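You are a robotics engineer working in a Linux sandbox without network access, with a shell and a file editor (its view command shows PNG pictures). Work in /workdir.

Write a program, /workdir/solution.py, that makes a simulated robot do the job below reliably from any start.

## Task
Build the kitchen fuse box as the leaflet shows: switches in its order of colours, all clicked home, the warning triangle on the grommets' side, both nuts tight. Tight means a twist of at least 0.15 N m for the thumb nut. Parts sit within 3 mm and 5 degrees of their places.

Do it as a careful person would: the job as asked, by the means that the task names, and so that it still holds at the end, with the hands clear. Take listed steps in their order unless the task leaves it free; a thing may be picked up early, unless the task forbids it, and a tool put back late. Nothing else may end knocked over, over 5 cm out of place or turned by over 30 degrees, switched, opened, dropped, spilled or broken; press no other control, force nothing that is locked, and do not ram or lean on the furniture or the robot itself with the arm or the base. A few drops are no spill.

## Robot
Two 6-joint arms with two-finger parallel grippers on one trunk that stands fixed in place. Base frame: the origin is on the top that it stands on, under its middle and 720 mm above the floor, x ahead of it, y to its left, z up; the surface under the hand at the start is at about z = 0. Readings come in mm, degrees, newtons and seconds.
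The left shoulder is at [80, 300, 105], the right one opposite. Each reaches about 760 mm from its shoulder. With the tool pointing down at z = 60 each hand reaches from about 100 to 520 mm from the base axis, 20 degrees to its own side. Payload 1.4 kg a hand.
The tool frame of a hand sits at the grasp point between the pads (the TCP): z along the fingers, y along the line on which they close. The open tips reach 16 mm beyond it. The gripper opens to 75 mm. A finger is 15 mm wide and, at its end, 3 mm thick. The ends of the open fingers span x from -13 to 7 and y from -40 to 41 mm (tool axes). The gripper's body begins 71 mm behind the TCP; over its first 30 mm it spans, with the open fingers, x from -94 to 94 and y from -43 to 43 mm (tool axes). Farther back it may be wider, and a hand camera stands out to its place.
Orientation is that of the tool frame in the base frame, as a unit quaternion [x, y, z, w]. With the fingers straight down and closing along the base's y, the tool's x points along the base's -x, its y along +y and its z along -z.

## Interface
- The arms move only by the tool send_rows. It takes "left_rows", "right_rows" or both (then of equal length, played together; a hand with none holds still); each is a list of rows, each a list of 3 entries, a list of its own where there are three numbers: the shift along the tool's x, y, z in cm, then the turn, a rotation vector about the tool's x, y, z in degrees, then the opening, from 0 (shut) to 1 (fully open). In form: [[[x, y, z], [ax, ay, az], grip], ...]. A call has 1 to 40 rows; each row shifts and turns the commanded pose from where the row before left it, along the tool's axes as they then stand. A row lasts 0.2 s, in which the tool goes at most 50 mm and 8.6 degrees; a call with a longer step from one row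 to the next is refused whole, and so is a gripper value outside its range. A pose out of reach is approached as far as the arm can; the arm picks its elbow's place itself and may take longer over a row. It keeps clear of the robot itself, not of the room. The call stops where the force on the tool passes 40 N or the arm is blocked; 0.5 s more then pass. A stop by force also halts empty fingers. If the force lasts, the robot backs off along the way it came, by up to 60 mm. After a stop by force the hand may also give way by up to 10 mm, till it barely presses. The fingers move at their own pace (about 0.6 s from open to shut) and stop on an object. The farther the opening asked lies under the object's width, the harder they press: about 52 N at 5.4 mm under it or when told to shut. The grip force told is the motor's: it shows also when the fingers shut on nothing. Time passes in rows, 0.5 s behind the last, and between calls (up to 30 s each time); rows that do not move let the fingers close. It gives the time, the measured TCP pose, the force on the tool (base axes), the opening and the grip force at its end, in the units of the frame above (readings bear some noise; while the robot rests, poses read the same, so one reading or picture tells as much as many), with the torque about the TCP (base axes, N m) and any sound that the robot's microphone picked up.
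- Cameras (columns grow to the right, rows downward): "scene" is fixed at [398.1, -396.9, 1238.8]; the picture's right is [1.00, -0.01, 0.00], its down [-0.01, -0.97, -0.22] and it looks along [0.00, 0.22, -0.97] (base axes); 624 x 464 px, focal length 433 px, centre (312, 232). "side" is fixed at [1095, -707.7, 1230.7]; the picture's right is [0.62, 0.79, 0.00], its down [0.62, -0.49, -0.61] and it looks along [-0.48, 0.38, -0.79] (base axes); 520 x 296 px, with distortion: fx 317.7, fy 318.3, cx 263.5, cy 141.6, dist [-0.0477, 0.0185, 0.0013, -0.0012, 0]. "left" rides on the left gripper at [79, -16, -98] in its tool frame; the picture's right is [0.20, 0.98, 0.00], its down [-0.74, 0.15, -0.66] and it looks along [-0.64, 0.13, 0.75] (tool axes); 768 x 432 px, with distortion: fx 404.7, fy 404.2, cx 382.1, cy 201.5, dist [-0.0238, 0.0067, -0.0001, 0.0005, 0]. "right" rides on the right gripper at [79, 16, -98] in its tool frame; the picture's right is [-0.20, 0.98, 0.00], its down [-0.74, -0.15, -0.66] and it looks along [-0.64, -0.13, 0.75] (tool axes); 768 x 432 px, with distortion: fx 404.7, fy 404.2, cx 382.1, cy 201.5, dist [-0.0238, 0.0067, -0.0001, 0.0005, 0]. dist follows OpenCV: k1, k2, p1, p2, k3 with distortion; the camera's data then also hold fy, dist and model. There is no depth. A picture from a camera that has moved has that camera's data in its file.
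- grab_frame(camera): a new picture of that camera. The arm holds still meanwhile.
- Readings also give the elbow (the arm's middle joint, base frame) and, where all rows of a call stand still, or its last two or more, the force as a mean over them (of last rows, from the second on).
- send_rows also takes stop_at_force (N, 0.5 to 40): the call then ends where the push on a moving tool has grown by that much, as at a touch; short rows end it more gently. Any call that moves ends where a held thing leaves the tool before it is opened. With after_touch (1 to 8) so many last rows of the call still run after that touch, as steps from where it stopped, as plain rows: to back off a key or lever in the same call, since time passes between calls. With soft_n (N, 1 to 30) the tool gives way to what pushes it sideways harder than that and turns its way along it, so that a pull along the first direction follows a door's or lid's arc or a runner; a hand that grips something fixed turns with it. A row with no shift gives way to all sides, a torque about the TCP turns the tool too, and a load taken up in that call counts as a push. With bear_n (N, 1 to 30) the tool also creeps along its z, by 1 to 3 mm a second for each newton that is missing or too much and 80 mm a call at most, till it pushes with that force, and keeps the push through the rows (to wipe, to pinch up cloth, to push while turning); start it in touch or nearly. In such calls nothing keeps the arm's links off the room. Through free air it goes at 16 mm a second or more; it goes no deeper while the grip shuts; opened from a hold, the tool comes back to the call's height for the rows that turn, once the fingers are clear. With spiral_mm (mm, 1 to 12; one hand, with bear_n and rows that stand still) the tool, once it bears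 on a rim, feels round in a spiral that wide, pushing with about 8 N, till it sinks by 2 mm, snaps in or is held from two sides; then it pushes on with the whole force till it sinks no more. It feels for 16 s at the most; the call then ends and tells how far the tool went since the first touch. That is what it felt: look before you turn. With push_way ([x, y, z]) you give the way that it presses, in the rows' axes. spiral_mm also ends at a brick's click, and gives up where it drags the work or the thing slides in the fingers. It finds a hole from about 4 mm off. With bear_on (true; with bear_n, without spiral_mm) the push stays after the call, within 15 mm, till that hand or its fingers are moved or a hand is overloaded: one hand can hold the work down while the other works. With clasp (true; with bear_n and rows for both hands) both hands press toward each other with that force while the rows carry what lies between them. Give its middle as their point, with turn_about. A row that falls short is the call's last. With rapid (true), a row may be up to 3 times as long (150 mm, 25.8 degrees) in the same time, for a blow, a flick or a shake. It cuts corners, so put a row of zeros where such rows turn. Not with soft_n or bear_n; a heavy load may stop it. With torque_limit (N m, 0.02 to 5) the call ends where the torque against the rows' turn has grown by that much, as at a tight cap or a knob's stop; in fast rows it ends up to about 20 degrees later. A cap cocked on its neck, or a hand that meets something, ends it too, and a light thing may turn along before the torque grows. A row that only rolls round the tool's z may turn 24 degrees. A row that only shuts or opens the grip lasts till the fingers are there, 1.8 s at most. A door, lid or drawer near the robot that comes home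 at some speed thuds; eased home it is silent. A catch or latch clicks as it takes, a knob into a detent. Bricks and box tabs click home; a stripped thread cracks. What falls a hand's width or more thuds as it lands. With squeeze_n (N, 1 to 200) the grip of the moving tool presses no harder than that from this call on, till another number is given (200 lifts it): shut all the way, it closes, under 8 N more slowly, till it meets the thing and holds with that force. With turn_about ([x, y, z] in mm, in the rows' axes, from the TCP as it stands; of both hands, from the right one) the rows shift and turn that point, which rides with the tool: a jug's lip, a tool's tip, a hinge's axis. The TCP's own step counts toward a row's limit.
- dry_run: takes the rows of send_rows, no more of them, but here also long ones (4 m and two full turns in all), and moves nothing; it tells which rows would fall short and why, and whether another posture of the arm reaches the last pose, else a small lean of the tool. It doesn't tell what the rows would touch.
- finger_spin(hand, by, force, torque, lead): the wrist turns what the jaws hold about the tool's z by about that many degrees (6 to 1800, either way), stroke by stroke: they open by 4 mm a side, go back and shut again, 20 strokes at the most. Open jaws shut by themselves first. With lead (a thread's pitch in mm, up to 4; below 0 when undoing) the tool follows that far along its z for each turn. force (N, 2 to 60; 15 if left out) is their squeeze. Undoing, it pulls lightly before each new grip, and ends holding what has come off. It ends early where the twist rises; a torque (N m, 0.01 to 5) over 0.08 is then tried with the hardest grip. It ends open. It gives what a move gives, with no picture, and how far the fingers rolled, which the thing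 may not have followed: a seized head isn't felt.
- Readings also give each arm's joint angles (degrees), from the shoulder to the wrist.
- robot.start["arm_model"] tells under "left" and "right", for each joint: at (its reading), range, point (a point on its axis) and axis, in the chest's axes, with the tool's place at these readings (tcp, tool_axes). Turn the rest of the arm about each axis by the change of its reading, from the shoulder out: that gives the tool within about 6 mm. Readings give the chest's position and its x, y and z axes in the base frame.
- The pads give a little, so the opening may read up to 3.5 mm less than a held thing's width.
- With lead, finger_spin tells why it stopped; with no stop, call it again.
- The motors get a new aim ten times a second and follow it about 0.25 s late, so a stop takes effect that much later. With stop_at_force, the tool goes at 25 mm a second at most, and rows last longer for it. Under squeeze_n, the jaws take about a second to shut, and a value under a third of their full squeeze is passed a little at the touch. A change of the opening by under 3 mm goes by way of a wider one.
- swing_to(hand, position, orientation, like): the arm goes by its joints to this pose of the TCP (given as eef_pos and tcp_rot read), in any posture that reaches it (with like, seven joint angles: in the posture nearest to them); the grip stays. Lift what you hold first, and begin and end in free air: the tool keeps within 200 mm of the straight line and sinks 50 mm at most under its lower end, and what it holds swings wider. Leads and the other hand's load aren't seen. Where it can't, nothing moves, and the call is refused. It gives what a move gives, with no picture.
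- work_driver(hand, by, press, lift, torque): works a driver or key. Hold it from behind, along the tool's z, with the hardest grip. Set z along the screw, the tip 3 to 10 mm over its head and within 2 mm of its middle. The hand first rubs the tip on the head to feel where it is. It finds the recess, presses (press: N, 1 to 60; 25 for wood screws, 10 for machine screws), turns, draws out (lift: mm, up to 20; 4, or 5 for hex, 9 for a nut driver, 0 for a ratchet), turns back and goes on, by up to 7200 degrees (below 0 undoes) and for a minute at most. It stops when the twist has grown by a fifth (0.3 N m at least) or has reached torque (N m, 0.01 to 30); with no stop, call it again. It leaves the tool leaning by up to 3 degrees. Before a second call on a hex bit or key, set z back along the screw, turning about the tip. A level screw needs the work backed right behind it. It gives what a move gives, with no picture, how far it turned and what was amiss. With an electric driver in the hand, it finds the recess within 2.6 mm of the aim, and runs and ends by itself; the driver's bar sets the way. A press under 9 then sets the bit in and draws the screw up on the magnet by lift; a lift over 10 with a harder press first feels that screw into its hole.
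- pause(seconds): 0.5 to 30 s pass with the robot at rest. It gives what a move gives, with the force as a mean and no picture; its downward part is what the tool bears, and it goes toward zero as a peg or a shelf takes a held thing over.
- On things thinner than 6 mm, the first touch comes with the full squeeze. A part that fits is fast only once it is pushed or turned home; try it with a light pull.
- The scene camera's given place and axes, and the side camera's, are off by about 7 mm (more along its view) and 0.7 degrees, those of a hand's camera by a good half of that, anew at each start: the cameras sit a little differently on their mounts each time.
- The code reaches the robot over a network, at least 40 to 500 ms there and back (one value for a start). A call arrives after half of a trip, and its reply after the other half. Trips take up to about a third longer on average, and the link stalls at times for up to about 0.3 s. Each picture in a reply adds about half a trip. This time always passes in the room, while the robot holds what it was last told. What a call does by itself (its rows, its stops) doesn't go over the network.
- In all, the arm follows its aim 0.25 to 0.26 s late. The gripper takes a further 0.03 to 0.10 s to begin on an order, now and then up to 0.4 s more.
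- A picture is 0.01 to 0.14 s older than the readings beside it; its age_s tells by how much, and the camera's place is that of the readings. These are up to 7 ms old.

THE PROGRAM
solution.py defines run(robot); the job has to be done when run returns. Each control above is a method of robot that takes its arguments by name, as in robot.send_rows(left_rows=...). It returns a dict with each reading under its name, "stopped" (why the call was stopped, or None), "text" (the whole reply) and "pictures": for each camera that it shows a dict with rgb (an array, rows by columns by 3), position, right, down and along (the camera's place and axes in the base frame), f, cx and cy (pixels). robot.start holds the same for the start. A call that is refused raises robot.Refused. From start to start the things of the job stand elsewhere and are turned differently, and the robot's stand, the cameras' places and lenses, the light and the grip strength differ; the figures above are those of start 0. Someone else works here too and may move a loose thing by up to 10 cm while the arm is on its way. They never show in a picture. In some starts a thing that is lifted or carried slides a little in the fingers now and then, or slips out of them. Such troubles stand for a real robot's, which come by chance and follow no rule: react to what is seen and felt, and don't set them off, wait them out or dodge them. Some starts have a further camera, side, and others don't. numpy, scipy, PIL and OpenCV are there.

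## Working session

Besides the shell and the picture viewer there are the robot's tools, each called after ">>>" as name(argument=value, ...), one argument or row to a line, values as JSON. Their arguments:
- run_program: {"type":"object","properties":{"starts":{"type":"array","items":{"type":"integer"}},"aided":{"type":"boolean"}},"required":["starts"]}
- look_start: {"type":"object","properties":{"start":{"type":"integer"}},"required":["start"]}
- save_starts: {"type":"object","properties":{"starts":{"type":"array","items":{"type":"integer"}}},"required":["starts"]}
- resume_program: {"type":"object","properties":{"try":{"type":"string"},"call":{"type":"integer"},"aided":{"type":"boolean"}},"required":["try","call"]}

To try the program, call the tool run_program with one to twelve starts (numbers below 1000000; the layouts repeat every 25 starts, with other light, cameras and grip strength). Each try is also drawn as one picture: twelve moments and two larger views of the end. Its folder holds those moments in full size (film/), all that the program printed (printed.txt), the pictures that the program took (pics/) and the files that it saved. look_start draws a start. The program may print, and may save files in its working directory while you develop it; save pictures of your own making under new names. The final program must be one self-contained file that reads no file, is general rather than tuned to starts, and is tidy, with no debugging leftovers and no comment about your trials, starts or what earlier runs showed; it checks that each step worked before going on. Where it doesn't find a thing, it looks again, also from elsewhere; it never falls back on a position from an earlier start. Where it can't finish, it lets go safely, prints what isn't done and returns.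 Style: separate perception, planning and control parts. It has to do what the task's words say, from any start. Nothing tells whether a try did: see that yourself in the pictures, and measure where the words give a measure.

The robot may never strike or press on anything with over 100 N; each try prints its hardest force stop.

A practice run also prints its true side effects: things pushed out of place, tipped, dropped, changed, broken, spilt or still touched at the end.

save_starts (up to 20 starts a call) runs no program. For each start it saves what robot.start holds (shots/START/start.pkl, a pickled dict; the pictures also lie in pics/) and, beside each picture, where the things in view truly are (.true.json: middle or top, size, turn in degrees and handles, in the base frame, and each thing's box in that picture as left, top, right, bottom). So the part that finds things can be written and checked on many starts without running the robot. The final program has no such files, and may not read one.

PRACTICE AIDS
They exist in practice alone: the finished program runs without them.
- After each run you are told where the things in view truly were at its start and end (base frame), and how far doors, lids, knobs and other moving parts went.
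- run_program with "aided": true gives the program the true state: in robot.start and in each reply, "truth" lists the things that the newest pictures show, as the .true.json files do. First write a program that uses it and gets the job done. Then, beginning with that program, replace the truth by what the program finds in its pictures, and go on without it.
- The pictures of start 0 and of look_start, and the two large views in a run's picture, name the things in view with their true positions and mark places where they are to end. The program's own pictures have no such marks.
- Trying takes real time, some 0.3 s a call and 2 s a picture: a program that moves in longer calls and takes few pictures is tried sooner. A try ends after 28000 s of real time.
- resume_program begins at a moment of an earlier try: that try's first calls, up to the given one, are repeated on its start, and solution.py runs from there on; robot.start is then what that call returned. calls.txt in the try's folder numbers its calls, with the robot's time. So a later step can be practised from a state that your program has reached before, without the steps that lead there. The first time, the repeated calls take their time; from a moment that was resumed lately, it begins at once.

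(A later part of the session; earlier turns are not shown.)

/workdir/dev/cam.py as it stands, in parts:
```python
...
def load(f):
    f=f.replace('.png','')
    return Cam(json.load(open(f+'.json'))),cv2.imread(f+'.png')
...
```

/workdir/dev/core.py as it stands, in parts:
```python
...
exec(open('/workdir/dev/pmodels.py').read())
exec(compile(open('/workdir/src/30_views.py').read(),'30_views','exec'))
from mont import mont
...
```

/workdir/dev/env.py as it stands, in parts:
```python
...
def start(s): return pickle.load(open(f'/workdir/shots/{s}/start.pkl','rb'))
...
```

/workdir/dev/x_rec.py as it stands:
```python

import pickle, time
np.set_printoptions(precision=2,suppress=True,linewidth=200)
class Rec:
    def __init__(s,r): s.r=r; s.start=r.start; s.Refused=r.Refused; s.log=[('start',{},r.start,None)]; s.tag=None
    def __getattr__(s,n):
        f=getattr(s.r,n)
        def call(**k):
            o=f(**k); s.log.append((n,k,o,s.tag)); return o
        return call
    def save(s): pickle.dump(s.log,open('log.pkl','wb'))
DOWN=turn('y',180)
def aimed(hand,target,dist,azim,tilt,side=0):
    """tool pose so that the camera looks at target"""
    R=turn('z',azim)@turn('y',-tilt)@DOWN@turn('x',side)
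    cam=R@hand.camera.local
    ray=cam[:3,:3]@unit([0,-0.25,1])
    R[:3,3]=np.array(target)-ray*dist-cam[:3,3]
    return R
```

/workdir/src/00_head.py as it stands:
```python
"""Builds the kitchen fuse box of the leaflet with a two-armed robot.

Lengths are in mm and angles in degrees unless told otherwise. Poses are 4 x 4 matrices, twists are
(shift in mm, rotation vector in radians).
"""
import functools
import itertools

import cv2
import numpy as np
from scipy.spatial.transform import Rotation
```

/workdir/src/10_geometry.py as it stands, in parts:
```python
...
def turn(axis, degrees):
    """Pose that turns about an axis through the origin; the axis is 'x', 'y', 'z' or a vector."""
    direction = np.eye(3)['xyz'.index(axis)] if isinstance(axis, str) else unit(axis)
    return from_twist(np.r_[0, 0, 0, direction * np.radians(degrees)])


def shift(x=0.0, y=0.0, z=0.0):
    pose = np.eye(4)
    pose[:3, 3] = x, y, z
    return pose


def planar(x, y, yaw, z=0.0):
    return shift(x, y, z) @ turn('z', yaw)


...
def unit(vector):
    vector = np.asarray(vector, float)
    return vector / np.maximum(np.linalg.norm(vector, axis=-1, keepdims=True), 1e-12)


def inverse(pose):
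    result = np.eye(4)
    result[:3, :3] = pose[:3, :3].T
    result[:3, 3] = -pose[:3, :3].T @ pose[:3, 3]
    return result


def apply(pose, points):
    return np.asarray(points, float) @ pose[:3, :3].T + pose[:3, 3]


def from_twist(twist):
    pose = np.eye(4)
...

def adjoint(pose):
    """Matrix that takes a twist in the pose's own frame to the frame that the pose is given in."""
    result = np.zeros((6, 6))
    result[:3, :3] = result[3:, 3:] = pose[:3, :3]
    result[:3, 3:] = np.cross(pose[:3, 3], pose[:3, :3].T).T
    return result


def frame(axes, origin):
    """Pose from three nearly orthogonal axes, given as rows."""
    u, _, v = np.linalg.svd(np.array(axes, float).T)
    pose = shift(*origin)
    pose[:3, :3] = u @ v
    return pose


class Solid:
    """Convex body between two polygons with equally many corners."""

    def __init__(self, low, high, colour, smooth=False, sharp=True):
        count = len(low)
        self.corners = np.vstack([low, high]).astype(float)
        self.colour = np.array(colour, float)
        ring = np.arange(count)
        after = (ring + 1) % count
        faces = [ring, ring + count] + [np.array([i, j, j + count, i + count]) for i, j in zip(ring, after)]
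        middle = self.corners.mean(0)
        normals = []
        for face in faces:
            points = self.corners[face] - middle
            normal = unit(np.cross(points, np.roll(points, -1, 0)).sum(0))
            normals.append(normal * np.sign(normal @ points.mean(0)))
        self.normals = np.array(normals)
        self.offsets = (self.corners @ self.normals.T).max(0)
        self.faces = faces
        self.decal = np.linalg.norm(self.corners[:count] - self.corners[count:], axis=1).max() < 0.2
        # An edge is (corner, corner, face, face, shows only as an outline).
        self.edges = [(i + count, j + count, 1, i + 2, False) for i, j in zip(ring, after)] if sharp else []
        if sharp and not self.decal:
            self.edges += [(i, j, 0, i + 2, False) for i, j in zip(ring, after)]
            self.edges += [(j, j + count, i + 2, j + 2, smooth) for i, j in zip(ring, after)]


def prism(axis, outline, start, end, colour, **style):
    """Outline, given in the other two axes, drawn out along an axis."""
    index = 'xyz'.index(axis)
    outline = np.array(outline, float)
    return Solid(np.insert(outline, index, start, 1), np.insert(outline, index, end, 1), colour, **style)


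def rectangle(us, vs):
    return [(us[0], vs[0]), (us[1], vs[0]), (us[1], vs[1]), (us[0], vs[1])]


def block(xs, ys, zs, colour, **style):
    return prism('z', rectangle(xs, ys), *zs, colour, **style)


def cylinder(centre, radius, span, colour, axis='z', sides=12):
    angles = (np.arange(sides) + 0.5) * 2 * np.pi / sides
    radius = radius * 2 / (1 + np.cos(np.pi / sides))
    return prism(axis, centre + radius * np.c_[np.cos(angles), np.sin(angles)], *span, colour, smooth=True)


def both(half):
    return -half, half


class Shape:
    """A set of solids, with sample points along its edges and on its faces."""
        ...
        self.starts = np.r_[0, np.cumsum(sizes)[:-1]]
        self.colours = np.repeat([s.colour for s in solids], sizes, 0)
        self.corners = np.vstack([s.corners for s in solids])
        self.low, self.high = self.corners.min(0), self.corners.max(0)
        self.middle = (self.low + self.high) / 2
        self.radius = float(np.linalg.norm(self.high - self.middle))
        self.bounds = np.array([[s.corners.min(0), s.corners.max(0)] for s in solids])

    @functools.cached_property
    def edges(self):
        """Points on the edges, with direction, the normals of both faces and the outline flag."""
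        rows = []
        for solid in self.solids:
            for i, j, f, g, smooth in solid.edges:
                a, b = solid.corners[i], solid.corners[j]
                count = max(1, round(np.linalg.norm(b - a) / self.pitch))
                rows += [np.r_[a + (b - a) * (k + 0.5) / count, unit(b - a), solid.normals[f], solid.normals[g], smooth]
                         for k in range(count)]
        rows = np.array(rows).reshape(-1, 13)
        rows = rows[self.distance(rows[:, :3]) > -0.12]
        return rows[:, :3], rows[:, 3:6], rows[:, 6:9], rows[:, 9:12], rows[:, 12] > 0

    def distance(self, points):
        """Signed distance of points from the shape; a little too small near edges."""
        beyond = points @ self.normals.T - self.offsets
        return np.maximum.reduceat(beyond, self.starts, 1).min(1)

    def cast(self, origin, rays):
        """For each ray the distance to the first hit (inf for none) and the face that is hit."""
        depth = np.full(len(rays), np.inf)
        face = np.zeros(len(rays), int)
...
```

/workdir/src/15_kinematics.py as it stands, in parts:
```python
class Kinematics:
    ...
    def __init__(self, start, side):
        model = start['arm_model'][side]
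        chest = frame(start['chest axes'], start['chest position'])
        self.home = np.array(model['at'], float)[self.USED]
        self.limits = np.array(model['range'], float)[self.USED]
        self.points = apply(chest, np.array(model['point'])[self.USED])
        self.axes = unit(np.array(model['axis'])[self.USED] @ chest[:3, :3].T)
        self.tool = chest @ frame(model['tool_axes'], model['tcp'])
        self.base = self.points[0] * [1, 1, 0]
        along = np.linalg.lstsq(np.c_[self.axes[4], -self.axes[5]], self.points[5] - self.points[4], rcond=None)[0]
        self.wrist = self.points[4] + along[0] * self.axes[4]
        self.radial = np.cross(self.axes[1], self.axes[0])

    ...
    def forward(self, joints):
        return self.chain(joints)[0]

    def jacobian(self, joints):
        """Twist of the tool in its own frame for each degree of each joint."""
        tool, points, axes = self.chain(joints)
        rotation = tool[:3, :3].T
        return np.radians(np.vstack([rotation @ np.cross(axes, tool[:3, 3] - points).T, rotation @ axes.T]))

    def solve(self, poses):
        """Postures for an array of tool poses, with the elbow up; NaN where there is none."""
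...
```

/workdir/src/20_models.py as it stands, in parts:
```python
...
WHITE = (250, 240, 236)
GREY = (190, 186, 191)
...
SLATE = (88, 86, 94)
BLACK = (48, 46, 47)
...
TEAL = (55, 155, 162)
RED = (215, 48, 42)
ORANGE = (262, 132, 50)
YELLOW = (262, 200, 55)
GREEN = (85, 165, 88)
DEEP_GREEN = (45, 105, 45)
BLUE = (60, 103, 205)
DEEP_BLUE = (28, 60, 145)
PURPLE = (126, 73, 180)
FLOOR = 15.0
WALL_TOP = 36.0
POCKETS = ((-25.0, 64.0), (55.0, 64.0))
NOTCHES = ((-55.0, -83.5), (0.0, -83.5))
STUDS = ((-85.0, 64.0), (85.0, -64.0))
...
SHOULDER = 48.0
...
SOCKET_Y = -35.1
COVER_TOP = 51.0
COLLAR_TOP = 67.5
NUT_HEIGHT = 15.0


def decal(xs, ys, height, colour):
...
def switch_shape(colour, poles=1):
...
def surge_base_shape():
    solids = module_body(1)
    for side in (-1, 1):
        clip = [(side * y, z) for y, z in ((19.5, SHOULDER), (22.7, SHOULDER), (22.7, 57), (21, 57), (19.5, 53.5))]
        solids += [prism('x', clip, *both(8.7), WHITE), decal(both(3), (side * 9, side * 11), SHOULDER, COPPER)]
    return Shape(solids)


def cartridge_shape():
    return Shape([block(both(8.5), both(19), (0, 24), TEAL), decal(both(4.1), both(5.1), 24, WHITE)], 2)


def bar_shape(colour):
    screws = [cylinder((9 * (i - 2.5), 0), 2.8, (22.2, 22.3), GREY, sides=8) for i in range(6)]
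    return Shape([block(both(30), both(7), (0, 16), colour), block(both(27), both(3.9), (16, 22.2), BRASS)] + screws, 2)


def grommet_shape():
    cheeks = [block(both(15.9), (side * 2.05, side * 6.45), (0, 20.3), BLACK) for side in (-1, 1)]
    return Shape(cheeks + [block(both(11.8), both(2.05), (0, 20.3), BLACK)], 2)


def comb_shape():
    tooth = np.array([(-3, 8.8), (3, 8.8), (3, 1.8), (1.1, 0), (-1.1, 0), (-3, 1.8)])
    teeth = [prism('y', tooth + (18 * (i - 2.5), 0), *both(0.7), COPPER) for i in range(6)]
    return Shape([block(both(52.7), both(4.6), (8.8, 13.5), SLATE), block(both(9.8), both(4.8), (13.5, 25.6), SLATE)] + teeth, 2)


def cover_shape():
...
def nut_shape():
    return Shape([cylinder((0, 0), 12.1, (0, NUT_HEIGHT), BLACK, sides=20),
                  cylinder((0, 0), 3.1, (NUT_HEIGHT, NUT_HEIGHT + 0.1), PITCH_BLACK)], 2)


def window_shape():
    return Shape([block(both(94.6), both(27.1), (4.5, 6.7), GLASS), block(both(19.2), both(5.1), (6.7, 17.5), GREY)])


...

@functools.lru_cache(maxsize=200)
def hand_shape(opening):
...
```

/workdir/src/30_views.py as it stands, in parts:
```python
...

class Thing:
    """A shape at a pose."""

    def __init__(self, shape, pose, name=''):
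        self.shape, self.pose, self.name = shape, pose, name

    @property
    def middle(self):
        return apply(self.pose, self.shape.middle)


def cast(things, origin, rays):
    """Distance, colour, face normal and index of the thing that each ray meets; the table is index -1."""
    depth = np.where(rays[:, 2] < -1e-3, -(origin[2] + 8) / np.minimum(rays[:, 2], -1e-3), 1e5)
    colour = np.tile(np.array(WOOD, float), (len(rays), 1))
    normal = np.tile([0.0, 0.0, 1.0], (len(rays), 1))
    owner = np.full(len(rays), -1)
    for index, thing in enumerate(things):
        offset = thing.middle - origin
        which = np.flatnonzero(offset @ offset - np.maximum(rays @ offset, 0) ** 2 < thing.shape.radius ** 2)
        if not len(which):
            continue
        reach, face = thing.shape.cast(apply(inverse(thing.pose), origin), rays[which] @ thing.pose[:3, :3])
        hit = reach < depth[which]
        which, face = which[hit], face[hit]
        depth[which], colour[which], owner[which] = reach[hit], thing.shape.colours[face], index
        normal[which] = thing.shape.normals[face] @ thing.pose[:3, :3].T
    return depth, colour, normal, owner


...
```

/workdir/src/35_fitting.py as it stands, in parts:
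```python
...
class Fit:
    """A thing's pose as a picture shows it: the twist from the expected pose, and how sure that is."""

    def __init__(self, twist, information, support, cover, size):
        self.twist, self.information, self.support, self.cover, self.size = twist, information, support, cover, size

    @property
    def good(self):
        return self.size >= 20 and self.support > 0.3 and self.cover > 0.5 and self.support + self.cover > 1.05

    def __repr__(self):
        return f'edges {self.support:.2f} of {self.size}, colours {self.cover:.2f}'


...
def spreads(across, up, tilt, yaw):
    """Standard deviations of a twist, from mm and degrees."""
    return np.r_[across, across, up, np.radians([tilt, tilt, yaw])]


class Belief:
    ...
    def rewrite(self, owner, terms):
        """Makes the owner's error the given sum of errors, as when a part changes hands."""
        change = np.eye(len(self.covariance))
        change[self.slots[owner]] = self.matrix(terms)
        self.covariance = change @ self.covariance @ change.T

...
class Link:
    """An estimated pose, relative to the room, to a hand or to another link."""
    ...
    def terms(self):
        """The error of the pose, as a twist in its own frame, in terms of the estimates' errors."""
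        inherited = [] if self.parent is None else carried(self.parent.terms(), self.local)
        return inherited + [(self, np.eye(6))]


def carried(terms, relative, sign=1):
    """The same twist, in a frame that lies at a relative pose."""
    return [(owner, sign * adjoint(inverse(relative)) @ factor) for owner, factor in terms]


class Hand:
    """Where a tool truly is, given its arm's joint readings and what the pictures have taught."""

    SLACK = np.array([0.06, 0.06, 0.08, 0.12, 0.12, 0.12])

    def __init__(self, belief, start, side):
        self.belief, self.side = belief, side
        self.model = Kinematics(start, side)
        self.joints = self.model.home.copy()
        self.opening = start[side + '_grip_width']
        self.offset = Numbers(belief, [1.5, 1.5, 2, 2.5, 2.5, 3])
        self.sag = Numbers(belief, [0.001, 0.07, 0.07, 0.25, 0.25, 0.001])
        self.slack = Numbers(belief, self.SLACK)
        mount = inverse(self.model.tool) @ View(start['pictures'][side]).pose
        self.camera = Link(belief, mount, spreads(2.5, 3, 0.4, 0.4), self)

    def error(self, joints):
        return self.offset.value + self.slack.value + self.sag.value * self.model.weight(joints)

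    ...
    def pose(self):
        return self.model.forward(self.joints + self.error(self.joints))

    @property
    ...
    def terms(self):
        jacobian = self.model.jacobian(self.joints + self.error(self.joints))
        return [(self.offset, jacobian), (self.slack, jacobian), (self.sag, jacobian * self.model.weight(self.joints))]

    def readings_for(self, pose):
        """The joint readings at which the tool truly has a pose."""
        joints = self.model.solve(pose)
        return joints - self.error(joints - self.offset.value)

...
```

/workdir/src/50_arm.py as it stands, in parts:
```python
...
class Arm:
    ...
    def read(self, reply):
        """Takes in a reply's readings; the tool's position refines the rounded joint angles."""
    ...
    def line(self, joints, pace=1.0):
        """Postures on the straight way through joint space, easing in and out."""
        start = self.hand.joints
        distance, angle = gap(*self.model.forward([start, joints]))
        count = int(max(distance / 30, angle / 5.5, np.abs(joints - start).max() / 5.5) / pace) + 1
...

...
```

View /workdir/view/a.png

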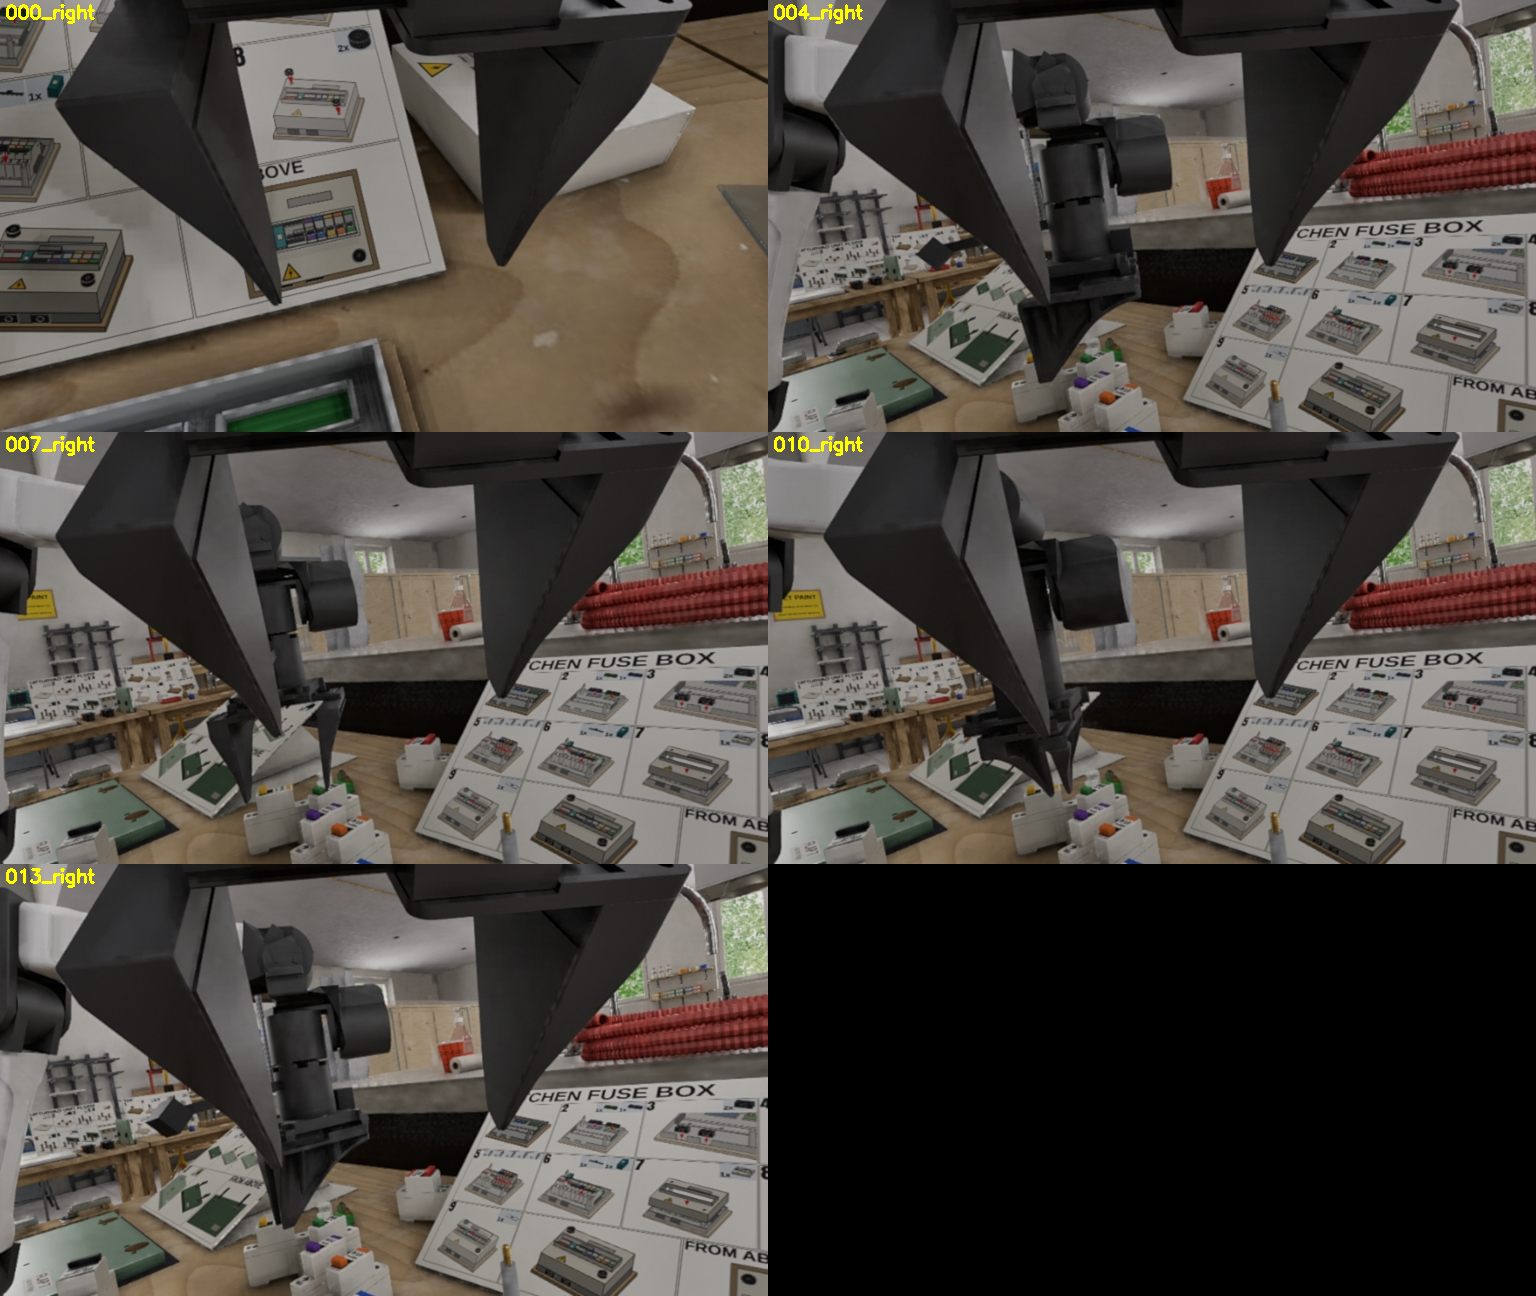

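```bash
cd /workdir; python3 - <<'EOF'
import re
s=open('src/00_head.py').read()
s=s.replace("from scipy.spatial.transform import Rotation","from scipy.sparse.csgraph import dijkstra\nfrom scipy.spatial.transform import Rotation")
open('src/00_head.py','w').write(s)

s=open('src/10_geometry.py').read()
s=s.replace('''def apply(pose, points):
    return np.asarray(points, float) @ pose[:3, :3].T + pose[:3, 3]
''','''def apply(pose, points):
    """Points as a pose places them; an array of poses gives an array of point sets."""
    offset = pose[:3, 3] if pose.ndim == 2 else pose[..., None, :3, 3]
    return np.asarray(points, float) @ pose[..., :3, :3].swapaxes(-1, -2) + offset
''')
s=s.replace('''    def distance(self, points):''','''    @functools.cached_property
    def skin(self):
        """Evenly spread points on the surface, the corners among them."""
        pitch = max(6.0, self.radius / 9)
        points = [self.corners]
        for solid in self.solids:
            for a, b, c, d in (solid.corners[face] for face in solid.faces if len(face) == 4):
                u, v = (np.linspace(0, 1, int(np.linalg.norm(end - a) / pitch) + 2) for end in (b, d))
                u, v = (w.reshape(-1, 1) for w in np.meshgrid(u, v))
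                points.append((1 - v) * (a + u * (b - a)) + v * (d + u * (c - d)))
        points = np.vstack(points)
        points = points[np.argsort(-np.abs((points - self.middle) / (self.high - self.low)).sum(1), kind='stable')]
        return points[np.unique(np.rint(points / pitch), axis=0, return_index=True)[1]]

    def distance(self, points):''')
s=s.replace('''def adjoint(pose):''','''def about(point, pose):
    """The same turn, about an axis through a point."""
    return shift(*point) @ pose @ shift(*np.negative(point))


def adjoint(pose):''')
s=s.replace('''class Solid:''','''DOWN = turn('y', 180)


class Solid:''')
s+='''
class Thing:
    """A shape at a pose."""

    def __init__(self, shape, pose):
        self.shape, self.pose = shape, pose

    @property
    def middle(self):
        return apply(self.pose, self.shape.middle)

'''
open('src/10_geometry.py','w').write(s)

s=open('src/30_views.py').read()
a=s.index('class Thing:'); b=s.index('def cast(things')
s=s[:a]+s[b:]
open('src/30_views.py','w').write(s)

s=open('src/15_kinematics.py').read()
s=s.replace("        self.home =","        self.side = side\n        self.home =")
open('src/15_kinematics.py','w').write(s)

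s=open('src/20_models.py').read()
a=s.index('@functools.lru_cache(maxsize=200)')
s=s[:a]+'''def stand_shape(width, length):
    """A leaflet on its sloping stand; the origin is the middle of its lower edge and it rises along y."""
    depth, height = length * np.cos(np.radians(STAND_SLOPE)), length * np.sin(np.radians(STAND_SLOPE))
    return Shape([prism('x', [(0, 0), (depth, height), (depth, height + 4), (-2, 4)], *both(width / 2), WHITE),
                  prism('x', [(6, 0), (depth, 0), (depth, height - 4)], *both(width / 2 - 8), WHITE, sharp=False)], 8)


def rod(start, end, radius):
    """A round bar between two points, as a thing."""
    along = unit(end - start)
    across = unit(np.cross(along, [0.3, 0.9, 0.1]))
    shape = Shape([cylinder((0, 0), radius, (0, np.linalg.norm(end - start)), SLATE, sides=8)])
    return Thing(shape, frame([across, np.cross(along, across), along], start))


# A finger's sections in the tool's frame: z, its back edge's x, and its inner and outer face's distance from the pad.
FINGER = np.array([(-66, -82, 3, 26), (-47.7, -63.5, 3.1, 22.7), (-6.5, -25.9, 0.3, 5.7), (6, -15, -0.2, 4.2), (16, -5.7, -0.2, 2.1)])
FINGER_FRONT = 5.5
PAD = np.array([-1.0, 0.0, 12.0])
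FULL_OPENING = 75.3


@functools.lru_cache(maxsize=200)
def hand_shape(opening):
    """Fingers and gripper body in the tool's frame, the pads this far apart."""
    solids = [block((-94, 8), both(opening / 2 + 36), (-100, -63), BLACK, sharp=False)]
    for side in (-1, 1):
        rings = [[(x, side * (opening / 2 + y), z) for x, y in rectangle((back, FINGER_FRONT), (inner, outer))]
                 for z, back, inner, outer in FINGER]
        solids += [Solid(b, a, BLACK, sharp=b[0][2] > -40) for a, b in zip(rings, rings[1:])]
    return Shape(solids)


@functools.lru_cache(maxsize=200)
def hand_hull(opening, pitch=3.0):
    """Balls (x, y, z, radius) that cover the hand and its camera, with more room to spare away from the tips."""
    balls = [(88, y, -108, 27) for y in both(17)] + [(45, 0, -120, 25), (-44, 0, -125, 42), (-44, 0, -195, 65)]
    balls += [(x, y, -80, 19) for x in np.linspace(-80, -4, 5) for y in np.linspace(-34, 34, 4)]
    z = FINGER[-1, 0]
    while z > FINGER[0, 0] - 5:
        back, inner, outer = (np.interp(z, FINGER[:, 0], column) for column in FINGER.T[1:])
        step = pitch + (16 - z) / 10
        spare = np.clip((4 - z) * 0.07, 0, 4)
        balls += [(x, side * (opening / 2 + y), z, spare) for side in (-1, 1) for y in (max(inner, spare), outer)
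                  for x in np.linspace(back, FINGER_FRONT, int((FINGER_FRONT - back) / step) + 2)]
        z -= step
    return np.array(balls)

'''
s=s.replace("NUT_HEIGHT = 15.0\n","NUT_HEIGHT = 15.0\nSTAND_SLOPE = 33.5\n")
open('src/20_models.py','w').write(s)

s=open('src/35_fitting.py').read()
s=s.replace("SLACK = np.array([0.06, 0.06, 0.08, 0.12, 0.12, 0.12])","SLACK = np.array([0.08, 0.08, 0.1, 0.15, 0.15, 0.15])")
s=s.replace('''        mount = inverse(self.model.tool)''','''        # The readings are about right at the start, whatever the joints' offsets: the arm's frame is shifted to suit.
        self.base = Link(belief, np.eye(4), spreads(3.5, 3.5, 0.1, 0.01))
        cancelling = np.vstack([-self.model.tool[:3, :3] @ self.model.jacobian(self.joints)[:3], np.zeros((3, 6))])
        belief.rewrite(self.base, [(self.base, np.eye(6)), (self.offset, cancelling)])
        mount = inverse(self.model.tool)''')
s=s.replace("        return self.model.forward(self.joints + self.error(self.joints))\n","        return self.pose_at(self.joints)\n")
s=s.replace('''    @property
    def pose(self):
        return self.pose_at''','''    def pose_at(self, joints):
        return self.base.pose @ self.model.forward(joints + self.error(joints))

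    @property
    def pose(self):
        return self.pose_at''')
s=s.replace('''        return [(self.offset, jacobian), (self.slack, jacobian), (self.sag, jacobian * self.model.weight(self.joints))]''','''        own = [(self.offset, jacobian), (self.slack, jacobian), (self.sag, jacobian * self.model.weight(self.joints))]
        return own + carried(self.base.terms(), inverse(self.base.pose) @ self.pose)''')
s=s.replace('''        """The joint readings at which the tool truly has a pose."""
        joints = self.model.solve(pose)
        return joints - self.error(joints - self.offset.value)''','''        """The joint readings at which the tool truly has a pose, or each of an array of poses."""
        joints = self.model.solve(inverse(self.base.pose) @ pose)
        return joints - self.error(joints - self.offset.value)''')
s=s.replace('''        return self.offset.value + self.slack.value + self.sag.value * self.model.weight(joints)''','''        """True angles less readings; for an array of postures, with the sag of the present one."""
        weight = self.model.weight(joints if np.ndim(joints) == 1 else self.joints)
        return self.offset.value + self.slack.value + self.sag.value * weight''')
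open('src/35_fitting.py','w').write(s)
EOF
sed -i "s/^DOWN=turn('y',180)$//" dev/x_rec.py
cat > src/25_kit.py <<'EOF'

# ======================================================================================================
# The kit: kinds of parts, how they can be held, and their seats in the leaflet's order
# ======================================================================================================

PITCHES = (0, 12, -12, 22, -22, 33, -33, 45, -45, 55, -55, 66, -66, 78, -78, 90, -90)


class Grasp:
    """A pose of the tool in a part's frame, with the part's width there and a cost: the lower, the surer."""

    def __init__(self, pose, width, cost, pitch):
        self.pose, self.width, self.cost, self.pitch = pose, width, cost, pitch

    @property
    def wide(self):
        """Opening of the fingers on their way to the part."""
        return min(self.width + 13, FULL_OPENING)

    @property
    def loose(self):
        """Opening of the fingers as they leave the part."""
        return self.width + 5


def pinches(axis, width, spots, cost=0.0, pitches=PITCHES):
    """Grasps that close along x or y with the pads on the spots, from both sides and pitched about that line."""
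    return [Grasp(planar(x, y, yaw, z) @ turn('y', -pitch) @ DOWN @ shift(*-PAD), width, cost, pitch)
            for x, y, z in spots for yaw in {'y': (0, 180), 'x': (90, 270)}[axis] for pitch in pitches]


class Kind:
    """A kind of part. It may lie on the table turned by any of the tumbles, and looks the same turned by the twins."""

    def __init__(self, name, shape, key, grasps, tumbles=(), twins=(0,), count=1, stands=True):
        self.name, self.shape, self.key, self.count = name, shape, key, count
        self.twins = [turn('z', angle) for angle in twins]
        self.rests = [self._resting(rotation) for rotation in [np.eye(4)] + [turn(*tumble) for tumble in tumbles]]
        self.steady = self.rests if stands else self.rests[1:]
        self._grasps = grasps

    def _resting(self, rotation):
        middle, corners = apply(rotation, self.shape.middle), apply(rotation, self.shape.corners)
        return shift(-middle[0], -middle[1], -corners[:, 2].min()) @ rotation

    @functools.cached_property
    def grasps(self):
        """The grasps at which the fingers fit round the part and enough of both pads lies on it."""
        pad = np.array([(x, 0, z) for z in np.arange(15.5, -6, -1) for x in np.arange(5, np.interp(z, *FINGER.T[:2]), -1)])
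        kept = []
        for grasp in self._grasps:
            hull = hand_hull(grasp.width + 5)
            room = (self.shape.distance(apply(grasp.pose, hull[:, :3])) - hull[:, 3]).min()
            area = min((self.shape.distance(apply(grasp.pose, pad + [0, y, 0])) < 0).sum() for y in both(grasp.width / 2 - 1))
            if room > 1 and area > 25:
                kept.append(Grasp(grasp.pose, grasp.width, grasp.cost + 60 / area + max(0, 2.2 - room), grasp.pitch))
        return kept


class Seat:
    """Where a part of a kind belongs in the box, and the offsets from there by which it comes in, farthest first."""

    def __init__(self, kind, pose, entry):
        self.kind, self.pose = kind, pose
        self.entry = [shift(*offset) for offset in entry]
        self.part = None


def switch_kind(name, colour, poles):
    width = 18 * poles - 0.6
    spots = [(x, 0, z) for x in (0, -2.5, 2.5) for z in (68, 63)]
    grasps = pinches('y', 45, spots) + pinches('x', width, [(0, 10, 62), (0, 0, 40)], 0.5, PITCHES[:11])
    return Kind(name, switch_shape(colour, poles), colour, grasps, [('y', 90), ('y', -90)])


def bar_kind(name, colour):
    grasps = pinches('y', 14, [(0, 0, 12)], 0, PITCHES[:9]) + pinches('x', 60, [(0, 0, 11.5), (0, 0, 8)], 0.5)
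    grasps += pinches('y', 14, [(0, 0, 12)], 0, (180,))
    return Kind(name, bar_shape(colour), colour, grasps + pinches('x', 60, [(0, 0, 8)], 0.5, (125, -125, 145, -145)),
                [('x', 90), ('x', 180)], (0, 180))


def leaflet_seats():
    """The seats of all parts, in the order of the leaflet's steps."""
    seats = [Seat(bar_kind(name, colour), shift(*pocket, FLOOR), [(0, 0, 22), (0, 0, 10)])
             for name, colour, pocket in zip(('blue neutral bar', 'green earth bar'), (DEEP_BLUE, DEEP_GREEN), POCKETS)]
    grommet = Kind('cable grommet', grommet_shape(), BLACK,
                   pinches('y', 12.9, [(0, 0, 13)]) + pinches('x', 31.8, [(0, 0, 13), (0, 0, 10)], 0.5),
                   [('x', 90), ('y', 90)], (0, 180), 2)
    seats += [Seat(grommet, shift(*notch, FLOOR), [(0, 0, 34), (0, 0, 25)]) for notch in NOTCHES]
    clips = pinches('y', 45.4, [(x, 0, 54) for x in (0, -2.5, 2.5)])
    surge = Kind('surge protector base', surge_base_shape(), WHITE, clips + pinches('x', 17.4, [(0, 0, 38)], 0.5, PITCHES[:11]),
                 [('y', 90), ('y', -90)])
    row = [switch_kind('red main switch', RED, 2), surge, switch_kind('black leakage switch', BLACK, 2)]
    row += [switch_kind(name + ' breaker', colour, 1) for name, colour in
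            (('purple', PURPLE), ('blue', BLUE), ('yellow', YELLOW), ('orange', ORANGE), ('green', GREEN))]
    for kind, x in zip(row, (-72, -45, -18, 9, 27, 45, 63, 81)):
        entry = [(12, 0, 42), (2.5, 0, 35)] if x > 60 else [(14, 0, 24), (2.5, 0, 12)]
        seats.append(Seat(kind, shift(x, 0, FLOOR), entry))
    handle = pinches('x', 19.6, [(0, y, z) for y in (0, -2, 2) for z in (20.5, 22.5)], 0, PITCHES + (51, -51, 58, -58))
    comb = Kind('busbar comb', comb_shape(), SLATE, handle, [('x', 90)], (0, 180), stands=False)
    seats.append(Seat(comb, shift(36, SOCKET_Y, FLOOR + SHOULDER - 8.8), [(0, -6, 24), (0, 0, 13)]))
    ends = pinches('y', 38, [(x, 0, z) for x in (0, -2, 2) for z in (21, 19)]) + pinches('y', 38, [(0, 0, 12)], 0, (125, -125, 145, -145))
    cartridge = Kind('surge cartridge', cartridge_shape(), TEAL, ends + pinches('x', 17, [(0, 0, 15)], 0.5),
                     [('y', 90), ('x', 90), ('x', 180)], (0, 180))
    seats.append(Seat(cartridge, shift(-45, 0, FLOOR + SHOULDER), [(0, 0, 38), (0, 0, 28)]))
    collar = [grasp for x in (0, -25, 25, -50, 50) for grasp in pinches('y', 54.4, [(x, 0, 60)], (x / 30) ** 2, PITCHES[:9])]
    seats.append(Seat(Kind('fuse box cover', cover_shape(), YELLOW, collar), shift(z=WALL_TOP), [(0, 0, 72), (0, 0, 22)]))
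    round_about = [Grasp(turn('z', angle) @ grasp.pose, grasp.width, 0, grasp.pitch)
                   for angle in range(0, 180, 20) for grasp in pinches('y', 24.2, [(0, 0, 8)], 0, PITCHES[:9])]
    nut = Kind('thumb nut', nut_shape(), BLACK, round_about, [], range(0, 360, 20), 2)
    seats += [Seat(nut, shift(*stud, WALL_TOP + COVER_TOP), [(0, 0, 24), (0, 0, 16)]) for stud in STUDS]
    knob = pinches('y', 10.2, [(0, 0, 12.5)], 0, PITCHES[:9]) + pinches('x', 38.4, [(0, 0, 12.5)], 0.5, PITCHES[:9])
    window = Kind('clear window', window_shape(), GREY, knob, [], (0, 180))
    seats.append(Seat(window, shift(z=WALL_TOP + COLLAR_TOP - 4.5), [(0, 0, 18), (0, 0, 9)]))
    return seats

EOF
cat > src/45_space.py <<'EOF'

# ======================================================================================================
# Planning: free space and paths
# ======================================================================================================


class Space:
    """The table and the things on it, as obstacles."""

    FAR = 30.0

    def __init__(self, things):
        self.things = []
        for thing in things:
            corners = apply(thing.pose, thing.shape.corners)
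            self.things.append((thing.shape, inverse(thing.pose), corners.min(0), corners.max(0)))

    def clearance(self, poses, balls, table=True):
        """For each pose, the least distance from the obstacles of balls (x, y, z, radius) that ride with it."""
        points = apply(poses, balls[:, :3])
        result = np.minimum((points[..., 2] - balls[:, 3]).min(1), self.FAR) if table else np.full(len(poses), self.FAR)
        reach = balls[:, 3:] + self.FAR
        lows, highs = (points - reach).min(1), (points + reach).max(1)
        for shape, inward, low, high in self.things:
            near = np.flatnonzero(((lows < high) & (highs > low)).all(1))
            if len(near):
                local = apply(inward, points[near])
                bound = np.maximum(shape.low - local, local - shape.high).max(2) - balls[:, 3]
                rows, columns = np.nonzero(bound < result[near, None])
                if len(rows):
                    np.minimum.at(result, near[rows], shape.distance(local[rows, columns]) - balls[columns, 3])
        return result


def body_clearance(model, joints, opening):
    """For an array of postures, about how far the hand is from where the robot refuses to near its own body."""
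    def from_rod(start, end):
        along = (end - start)[..., None, :]
        share = np.clip(((centres - start[..., None, :]) * along).sum(-1) / (along ** 2).sum(-1), 0, 1)
        return np.linalg.norm(centres - start[..., None, :] - share[..., None] * along, axis=-1)

    tool, points, _ = model.chain(joints)
    pairs = [(1, 10 + opening / 2, 6, 12), (-10, 2 + opening / 2, -44, 26), (-8, 43, -55, 30), (-66, 40, -64, 34)]
    balls = np.array([(x, side * y, z, r) for x, y, z, r in pairs for side in (-1, 1)]
                     + [(-37, 0, -123, 38), (81, 17 if model.side == 'right' else -17, -110, 27)])
    centres = apply(tool, balls[:, :3])
    plate = np.linalg.norm(np.maximum(np.abs(centres - model.base + [3, 0, 0]) - [32, 104, 54], 0), axis=-1)
    distances = [from_rod(np.array([0, 0, -50.0]), np.array([0, 0, 45.0])) - 45, plate,
                 np.linalg.norm(centres - points[:, 1:2], axis=-1) - 40, from_rod(points[:, 1], points[:, 2]) - 28]
    return (np.min(distances, 0) - balls[:, 3]).min(1)


def strain(hand, poses, opening):
    """For an array of tool poses, a cost that grows near the joints' limits and the robot's body; inf beyond them."""
    joints = hand.readings_for(poses)
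    leeway = hand.model.leeway(joints)
    cost = np.full(leeway.shape, np.inf)
    reached = (leeway > 2.5) & (joints[..., 2] > 14)
    body = body_clearance(hand.model, joints[reached], opening)
    stretch = np.maximum(45 - joints[reached][:, 2], 0) / 20
    cost[reached] = np.where(body > 8, (np.maximum(9 - leeway[reached], 0) / 4) ** 2 + (np.maximum(24 - body, 0) / 8) ** 2 + stretch, np.inf)
    return cost


def swept(hand, a, b):
    """How far the hand and its load move between postures, roughly."""
    first, second = hand.model.forward(a), hand.model.forward(b)
    return np.linalg.norm(first[..., :3, 3] - second[..., :3, 3], axis=-1) + 1.5 * np.abs(a - b).max(-1)


def leaned(hand, pose, limit=45):
    """The posture for a pose, with the fingers leaning outward about the tool's point as little as reach demands."""
    axis = np.cross(unit((pose[:3, 3] - hand.model.base) * [1, 1, 0]), [0, 0, 1])
    joints = hand.readings_for(np.array([about(pose[:3, 3], turn(axis, angle)) @ pose for angle in range(0, limit + 1, 3)]))
    reached = np.flatnonzero(hand.model.leeway(joints) > 4)
    return joints[reached[0]] if len(reached) else None


def stepping_stones(hand, start, goal, spare, seed):
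    """Postures above both ends of a path and high over the table, and a number of spare ones at random."""
    stones = []
    for joints in (start, goal):
        pose = hand.pose_at(joints)
        inward = unit((hand.model.base - pose[:3, 3]) * [1, 1, 0])
        for rise, back in ((15, 0), (35, 0), (65, 0), (100, 0), (135, 0), (35, 40), (80, 70), (120, 120), (70, -50)):
            stones.append(leaned(hand, shift(*(inward * back + [0, 0, rise])) @ pose))
        stones.append(leaned(hand, pose @ shift(z=-45)))
    for share, middle in itertools.product((0, 0.5, 1), ([-15, 98, 72, 90], [-5, 75, 72, 90], [10, 62, 72, 90])):
        ends = start + share * (goal - start)
        stones.append(np.r_[ends[0], middle, ends[5]])
    stones = np.array([stone for stone in stones if stone is not None])
    random = np.random.default_rng(seed)
    pool = np.vstack([stones, start, goal])
    extra = pool[random.integers(len(pool), size=spare)] + random.normal(size=(spare, 6)) * [8, 8, 8, 10, 10, 20]
    stones = np.vstack([stones, extra])
    return stones[hand.model.leeway(stones) > 3]


def find_path(hand, space, balls, opening, goal):
    """Postures, one for each row of a call, that take the hand and its load to a goal; None where none is found.

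    The path keeps a margin that grows with the distance from its ends, and it is slower where room is scarce.
    """
    def room(joints):
        poses = hand.pose_at(joints)
        return np.minimum(space.clearance(poses, balls), np.maximum(body_clearance(hand.model, joints, opening) - 2, -1))

    def needed(joints):
        return np.min([np.minimum(0.6 * own, own - 0.5) + 0.12 * swept(hand, joints, end) for own, end in zip(own_room, ends)]
                      + [np.full(len(joints), 13.0)], 0)

    def leg(a, b):
        return a + np.linspace(0, 1, int(swept(hand, a, b) / 7) + 2)[:, None] * (b - a)

    ends = np.array([hand.joints, goal])
    own_room = room(ends)
    for spare in (0, 60, 250):
        stones = stepping_stones(hand, *ends, spare, spare)
        nodes = np.vstack([ends, stones[room(stones) > needed(stones)]])
        costs = swept(hand, nodes[:, None], nodes[None]) + 25
        checked = np.zeros(costs.shape, bool)
        for _ in range(250):
            lengths, before = dijkstra(costs, indices=0, return_predecessors=True)
            if lengths[1] > 1e5:
                break
            route = [1]
            while route[0] != 0:
                route.insert(0, before[route[0]])
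            open_legs = [(i, j) for i, j in zip(route, route[1:]) if not checked[i, j]]
            if not open_legs:
                postures = np.vstack([leg(nodes[i], nodes[j]) for i, j in zip(route, route[1:])])
                return paced(hand, postures, room(postures))
            for i, j in open_legs:
                postures = leg(nodes[i], nodes[j])
                free = room(postures)
                costs[i, j] = costs[j, i] = costs[i, j] * (1 + np.maximum(25 - free, 0).mean() / 10) if (free > needed(postures)).all() else 1e6
                checked[i, j] = checked[j, i] = True
    return None


def paced(hand, postures, room):
    """A path's postures spaced out in time: slowly at its ends and corners and near obstacles."""
    steps = swept(hand, postures[:-1], postures[1:])
    done = np.cumsum(steps)
    corners = np.r_[0, done[steps < 1e-6], done[-1]]
    speed = np.minimum(6 + 1.4 * np.maximum(room[1:], 0), 12 + 0.6 * np.abs(done[:, None] - corners).min(1))
    clock = np.r_[0, np.cumsum(np.maximum(steps / speed, np.abs(np.diff(postures, axis=0)).max(1) / 7) + 1e-6)]
    times = np.linspace(0, clock[-1], int(clock[-1]) + 2)[1:]
    return np.array([np.interp(times, clock, column) for column in postures.T]).T

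EOF
cat > src/47_transfer.py <<'EOF'

# ======================================================================================================
# Planning: which hand takes a part how, and where it is set down on its way
# ======================================================================================================

BACK = shift(z=-28)
LIFT = shift(z=12)


class Move:
    """One hand carries a part with one grasp, to its seat (in the box's frame) or to a place on the table."""

    def __init__(self, hand, grasp, target, seated, cost):
        self.hand, self.grasp, self.target, self.seated, self.cost = hand, grasp, target, seated, cost


def crowding(room, wanted):
    """Cost of having less room than wanted; inf with next to none."""
    return np.where(room > 0.4, 3 * (np.maximum(wanted - room, 0) / wanted) ** 2, np.inf)


class Transfer:
    """Finds the cheapest chain of moves that brings a part to its seat.

    The graph's nodes are holds (a hand and a grasp) and places on the table; room is checked only along chains tried.
    """

    RELAY = 7.0

    def __init__(self, hands, space, box, seat, banned=()):
        self.hands, self.space, self.box, self.seat, self.kind = hands, space, box, seat, seat.kind
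        self.holds = [(hand, grasp) for hand in hands for grasp in self.kind.grasps]
        self.tools = np.array([grasp.pose for grasp in self.kind.grasps])
        self.own = np.array([np.inf if hold in banned else hold[1].cost for hold in self.holds])
        self.seated = [seat.pose @ twin for twin in self.kind.twins]
        self.at_seat = np.array([self._seat_costs(pose) for pose in self.seated])
        self.places, self.at_places = [], np.zeros((0, len(self.holds)))

    def _strain(self, variants, usable=True):
        """For each hold the worst strain over variants of the tool poses, which are arrays ending in grasps by 4 by 4."""
        costs = []
        for hand in self.hands:
            cost = np.where(np.broadcast_to(usable, variants[0].shape[:-2]), 0.0, np.inf)
            for poses in variants:
                alive = np.isfinite(cost)
                cost[alive] = np.maximum(cost[alive], strain(hand, poses[alive], 50))
            costs.append(cost)
        return np.concatenate(costs, -1)

    def _seat_costs(self, pose):
        variants = [self.box @ offset @ pose @ self.tools for offset in (np.eye(4), self.seat.entry[-1])]
        upright = np.array([grasp.pitch == 0 or self.kind.count == 1 or len(self.kind.twins) <= 2 for grasp in self.kind.grasps])
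        return self._strain(variants, upright) + np.tile([(grasp.pitch / 60) ** 2 for grasp in self.kind.grasps], len(self.hands))

    def _table_costs(self, poses):
        """For poses that are alike but for their place and heading on the table, the costs of all holds."""
        heights = np.array([(apply(poses[0] @ g.pose, hand_hull(g.wide)[:, :3])[:, 2] - hand_hull(g.wide)[:, 3]).min() for g in self.kind.grasps])
        tools = poses[:, None] @ self.tools
        slant = np.degrees(np.arccos(np.clip(-tools[0, :, 2, 2], -1, 1)))
        extra = crowding(heights, 2.5) + (slant / 50) ** 2
        return self._strain([tools, tools @ BACK, LIFT @ tools], np.isfinite(extra)) + np.tile(extra, len(self.hands))

    def _add_places(self):
        """Free places on the table, in every steady rest and at a number of headings."""
        spots = np.array([(x, y, 0) for x in range(140, 441, 50) for y in range(-560, 561, 40)], float)
        spots = spots[np.min([np.linalg.norm(spots - hand.model.base, axis=1) for hand in self.hands], 0) < 430]
        room = self.space.clearance(np.array([shift(*spot) for spot in spots]), np.array([[0, 0, 5, 25.0]]), False)
        spots = spots[(room > 0) & (np.abs(spots[:, 1]) < 130) | (room >= Space.FAR) & (spots[:, 1] % 80 == 0) & (spots[:, 0] % 100 == 40)]
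        balls = np.pad(self.kind.shape.skin, ((0, 0), (0, 1)))
        for rest in self.kind.steady[:2 if len(self.kind.twins) == 1 else None] + self.kind.steady[2:3] * (len(self.kind.twins) == 1):
            poses = np.array([planar(x, y, yaw) @ rest for x, y, _ in spots for yaw in range(0, max(360 // len(self.kind.twins), 30), 30)])
            room = self.space.clearance(poses, balls, False)
            poses, room = poses[room > 10], room[room > 10]
            if len(poses):
                chosen = np.random.default_rng(0).permutation(len(poses))[:260]
                self.places += list(poses[chosen])
                self.at_places = np.vstack([self.at_places, self._table_costs(poses[chosen]) + (Space.FAR - room[chosen, None]) / 20])

    def _room(self, tools, opening, wanted):
        return float(crowding(self.space.clearance(np.array(tools), hand_hull(opening), False).min(), wanted))

    def table_room(self, pose, grasp):
        tool = pose @ grasp.pose
        return self._room([tool, tool @ shift(z=BACK[2, 3] / 2), tool @ BACK, LIFT @ tool], grasp.wide, 7)

    def seat_room(self, pose, grasp):
        tools = [self.box @ offset @ pose @ grasp.pose for offset in [np.eye(4), shift(z=6)] + self.seat.entry[-1:]]
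        return max(self._room(tools, opening, 3) for opening in (grasp.width - 2, grasp.loose))

    def first_move(self, pose):
        """The first move of the best chain from a pose on the table; None where there is no chain."""
        at_start = self._table_costs(pose[None])[0] + self.own
        return self._search(pose, at_start, 0) or self._search(pose, at_start, 2)

    def onward_move(self, hand, grasp):
        """Where a hand that holds the part already should take it."""
        return self._search(None, np.array([0 if hold == (hand, grasp) else np.inf for hold in self.holds]), 2)

    def _search(self, pose, at_start, relays):
        if relays and not self.places:
            self._add_places()
        count = len(self.tools)
        at_seat, at_places = self.at_seat.copy(), self.at_places.copy()
        seen = set()
        for _ in range(4000):
            chain = self._cheapest(at_start, at_places, at_seat, relays if self.places else 0)
            if chain is None:
                return None
            total, links = chain
            fresh = [(where, index, hold) for where, index, hold in links if (where, index, hold % count) not in seen]
            if not fresh:
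                (_, _, hold), (where, index, _) = links[:2]
                if not relays and total > self.RELAY + 4:
                    return self._search(pose, at_start, 2)
                return Move(*self.holds[hold], (self.seated if where == 'seat' else self.places)[index], where == 'seat', total)
            for where, index, hold in fresh:
                seen.add((where, index, hold % count))
                grasp, alike = self.holds[hold][1], slice(hold % count, None, count)
                if where == 'seat':
                    at_seat[index, alike] += self.seat_room(self.seated[index], grasp)
                elif where == 'place':
                    at_places[index, alike] += self.table_room(self.places[index], grasp)
                elif pose is not None:
                    at_start[alike] += self.table_room(pose, grasp)
        return None

    def _cheapest(self, at_start, at_places, at_seat, relays):
        """Total cost and links (where, index, hold) of the cheapest chain; None where there is none."""
        onward, steps = [at_seat.min(0)], []
        for _ in range(relays):
            taking = at_places + onward[-1] + self.own
            leaving = at_places + taking.min(1, keepdims=True) + self.RELAY
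            steps.append((leaving.argmin(0), taking.argmin(1)))
            onward.append(leaving.min(0))
        totals = at_start + onward
        level, hold = np.unravel_index(totals.argmin(), totals.shape)
        if not np.isfinite(totals.min()):
            return None
        links = [('start', 0, hold)]
        for place_for, hold_for in steps[:level][::-1]:
            place = place_for[hold]
            links.append(('place', place, hold))
            hold = hold_for[place]
            links.append(('place', place, hold))
        return float(totals.min()), links + [('seat', at_seat[:, hold].argmin(), hold)]

EOF
python3 - <<'EOF'
import json
for s in (5,20):
  for t in json.load(open(f'/workdir/shots/{s}/pics/000_scene.true.json'))['things']:
    if 'comb' in t['name'] or 'base' in t['name']: print(t)
EOF
```

```text
{'name': 'busbar comb', 'centre': [136.0, -70.0, 15.0], 'size': [106.0, 10.0, 26.0], 'yaw': -2.0, 'tilt': 2, 'foot_top_z': [0.0, 29.0], 'box': [240, 227, 278, 242]}
{'name': 'surge protector base', 'centre': [162.0, 189.0, 29.0], 'size': [18.0, 82.0, 58.0], 'yaw': -118.0, 'tilt': 0, 'foot_top_z': [0.0, 58.0], 'box': [220, 138, 252, 153]}
{'name': 'busbar comb', 'centre': [122.0, 175.0, 5.0], 'size': [106.0, 10.0, 26.0], 'yaw': 152.0, 'tilt': 90, 'foot_top_z': [0.0, 10.0], 'box': [375, 278, 386, 320]}
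{'name': 'surge protector base', 'centre': [15.0, 462.0, 9.0], 'size': [18.0, 82.0, 58.0], 'yaw': -81.0, 'tilt': 90, 'foot_top_z': [0.0, 18.0], 'box': [283, 370, 316, 409]}
```

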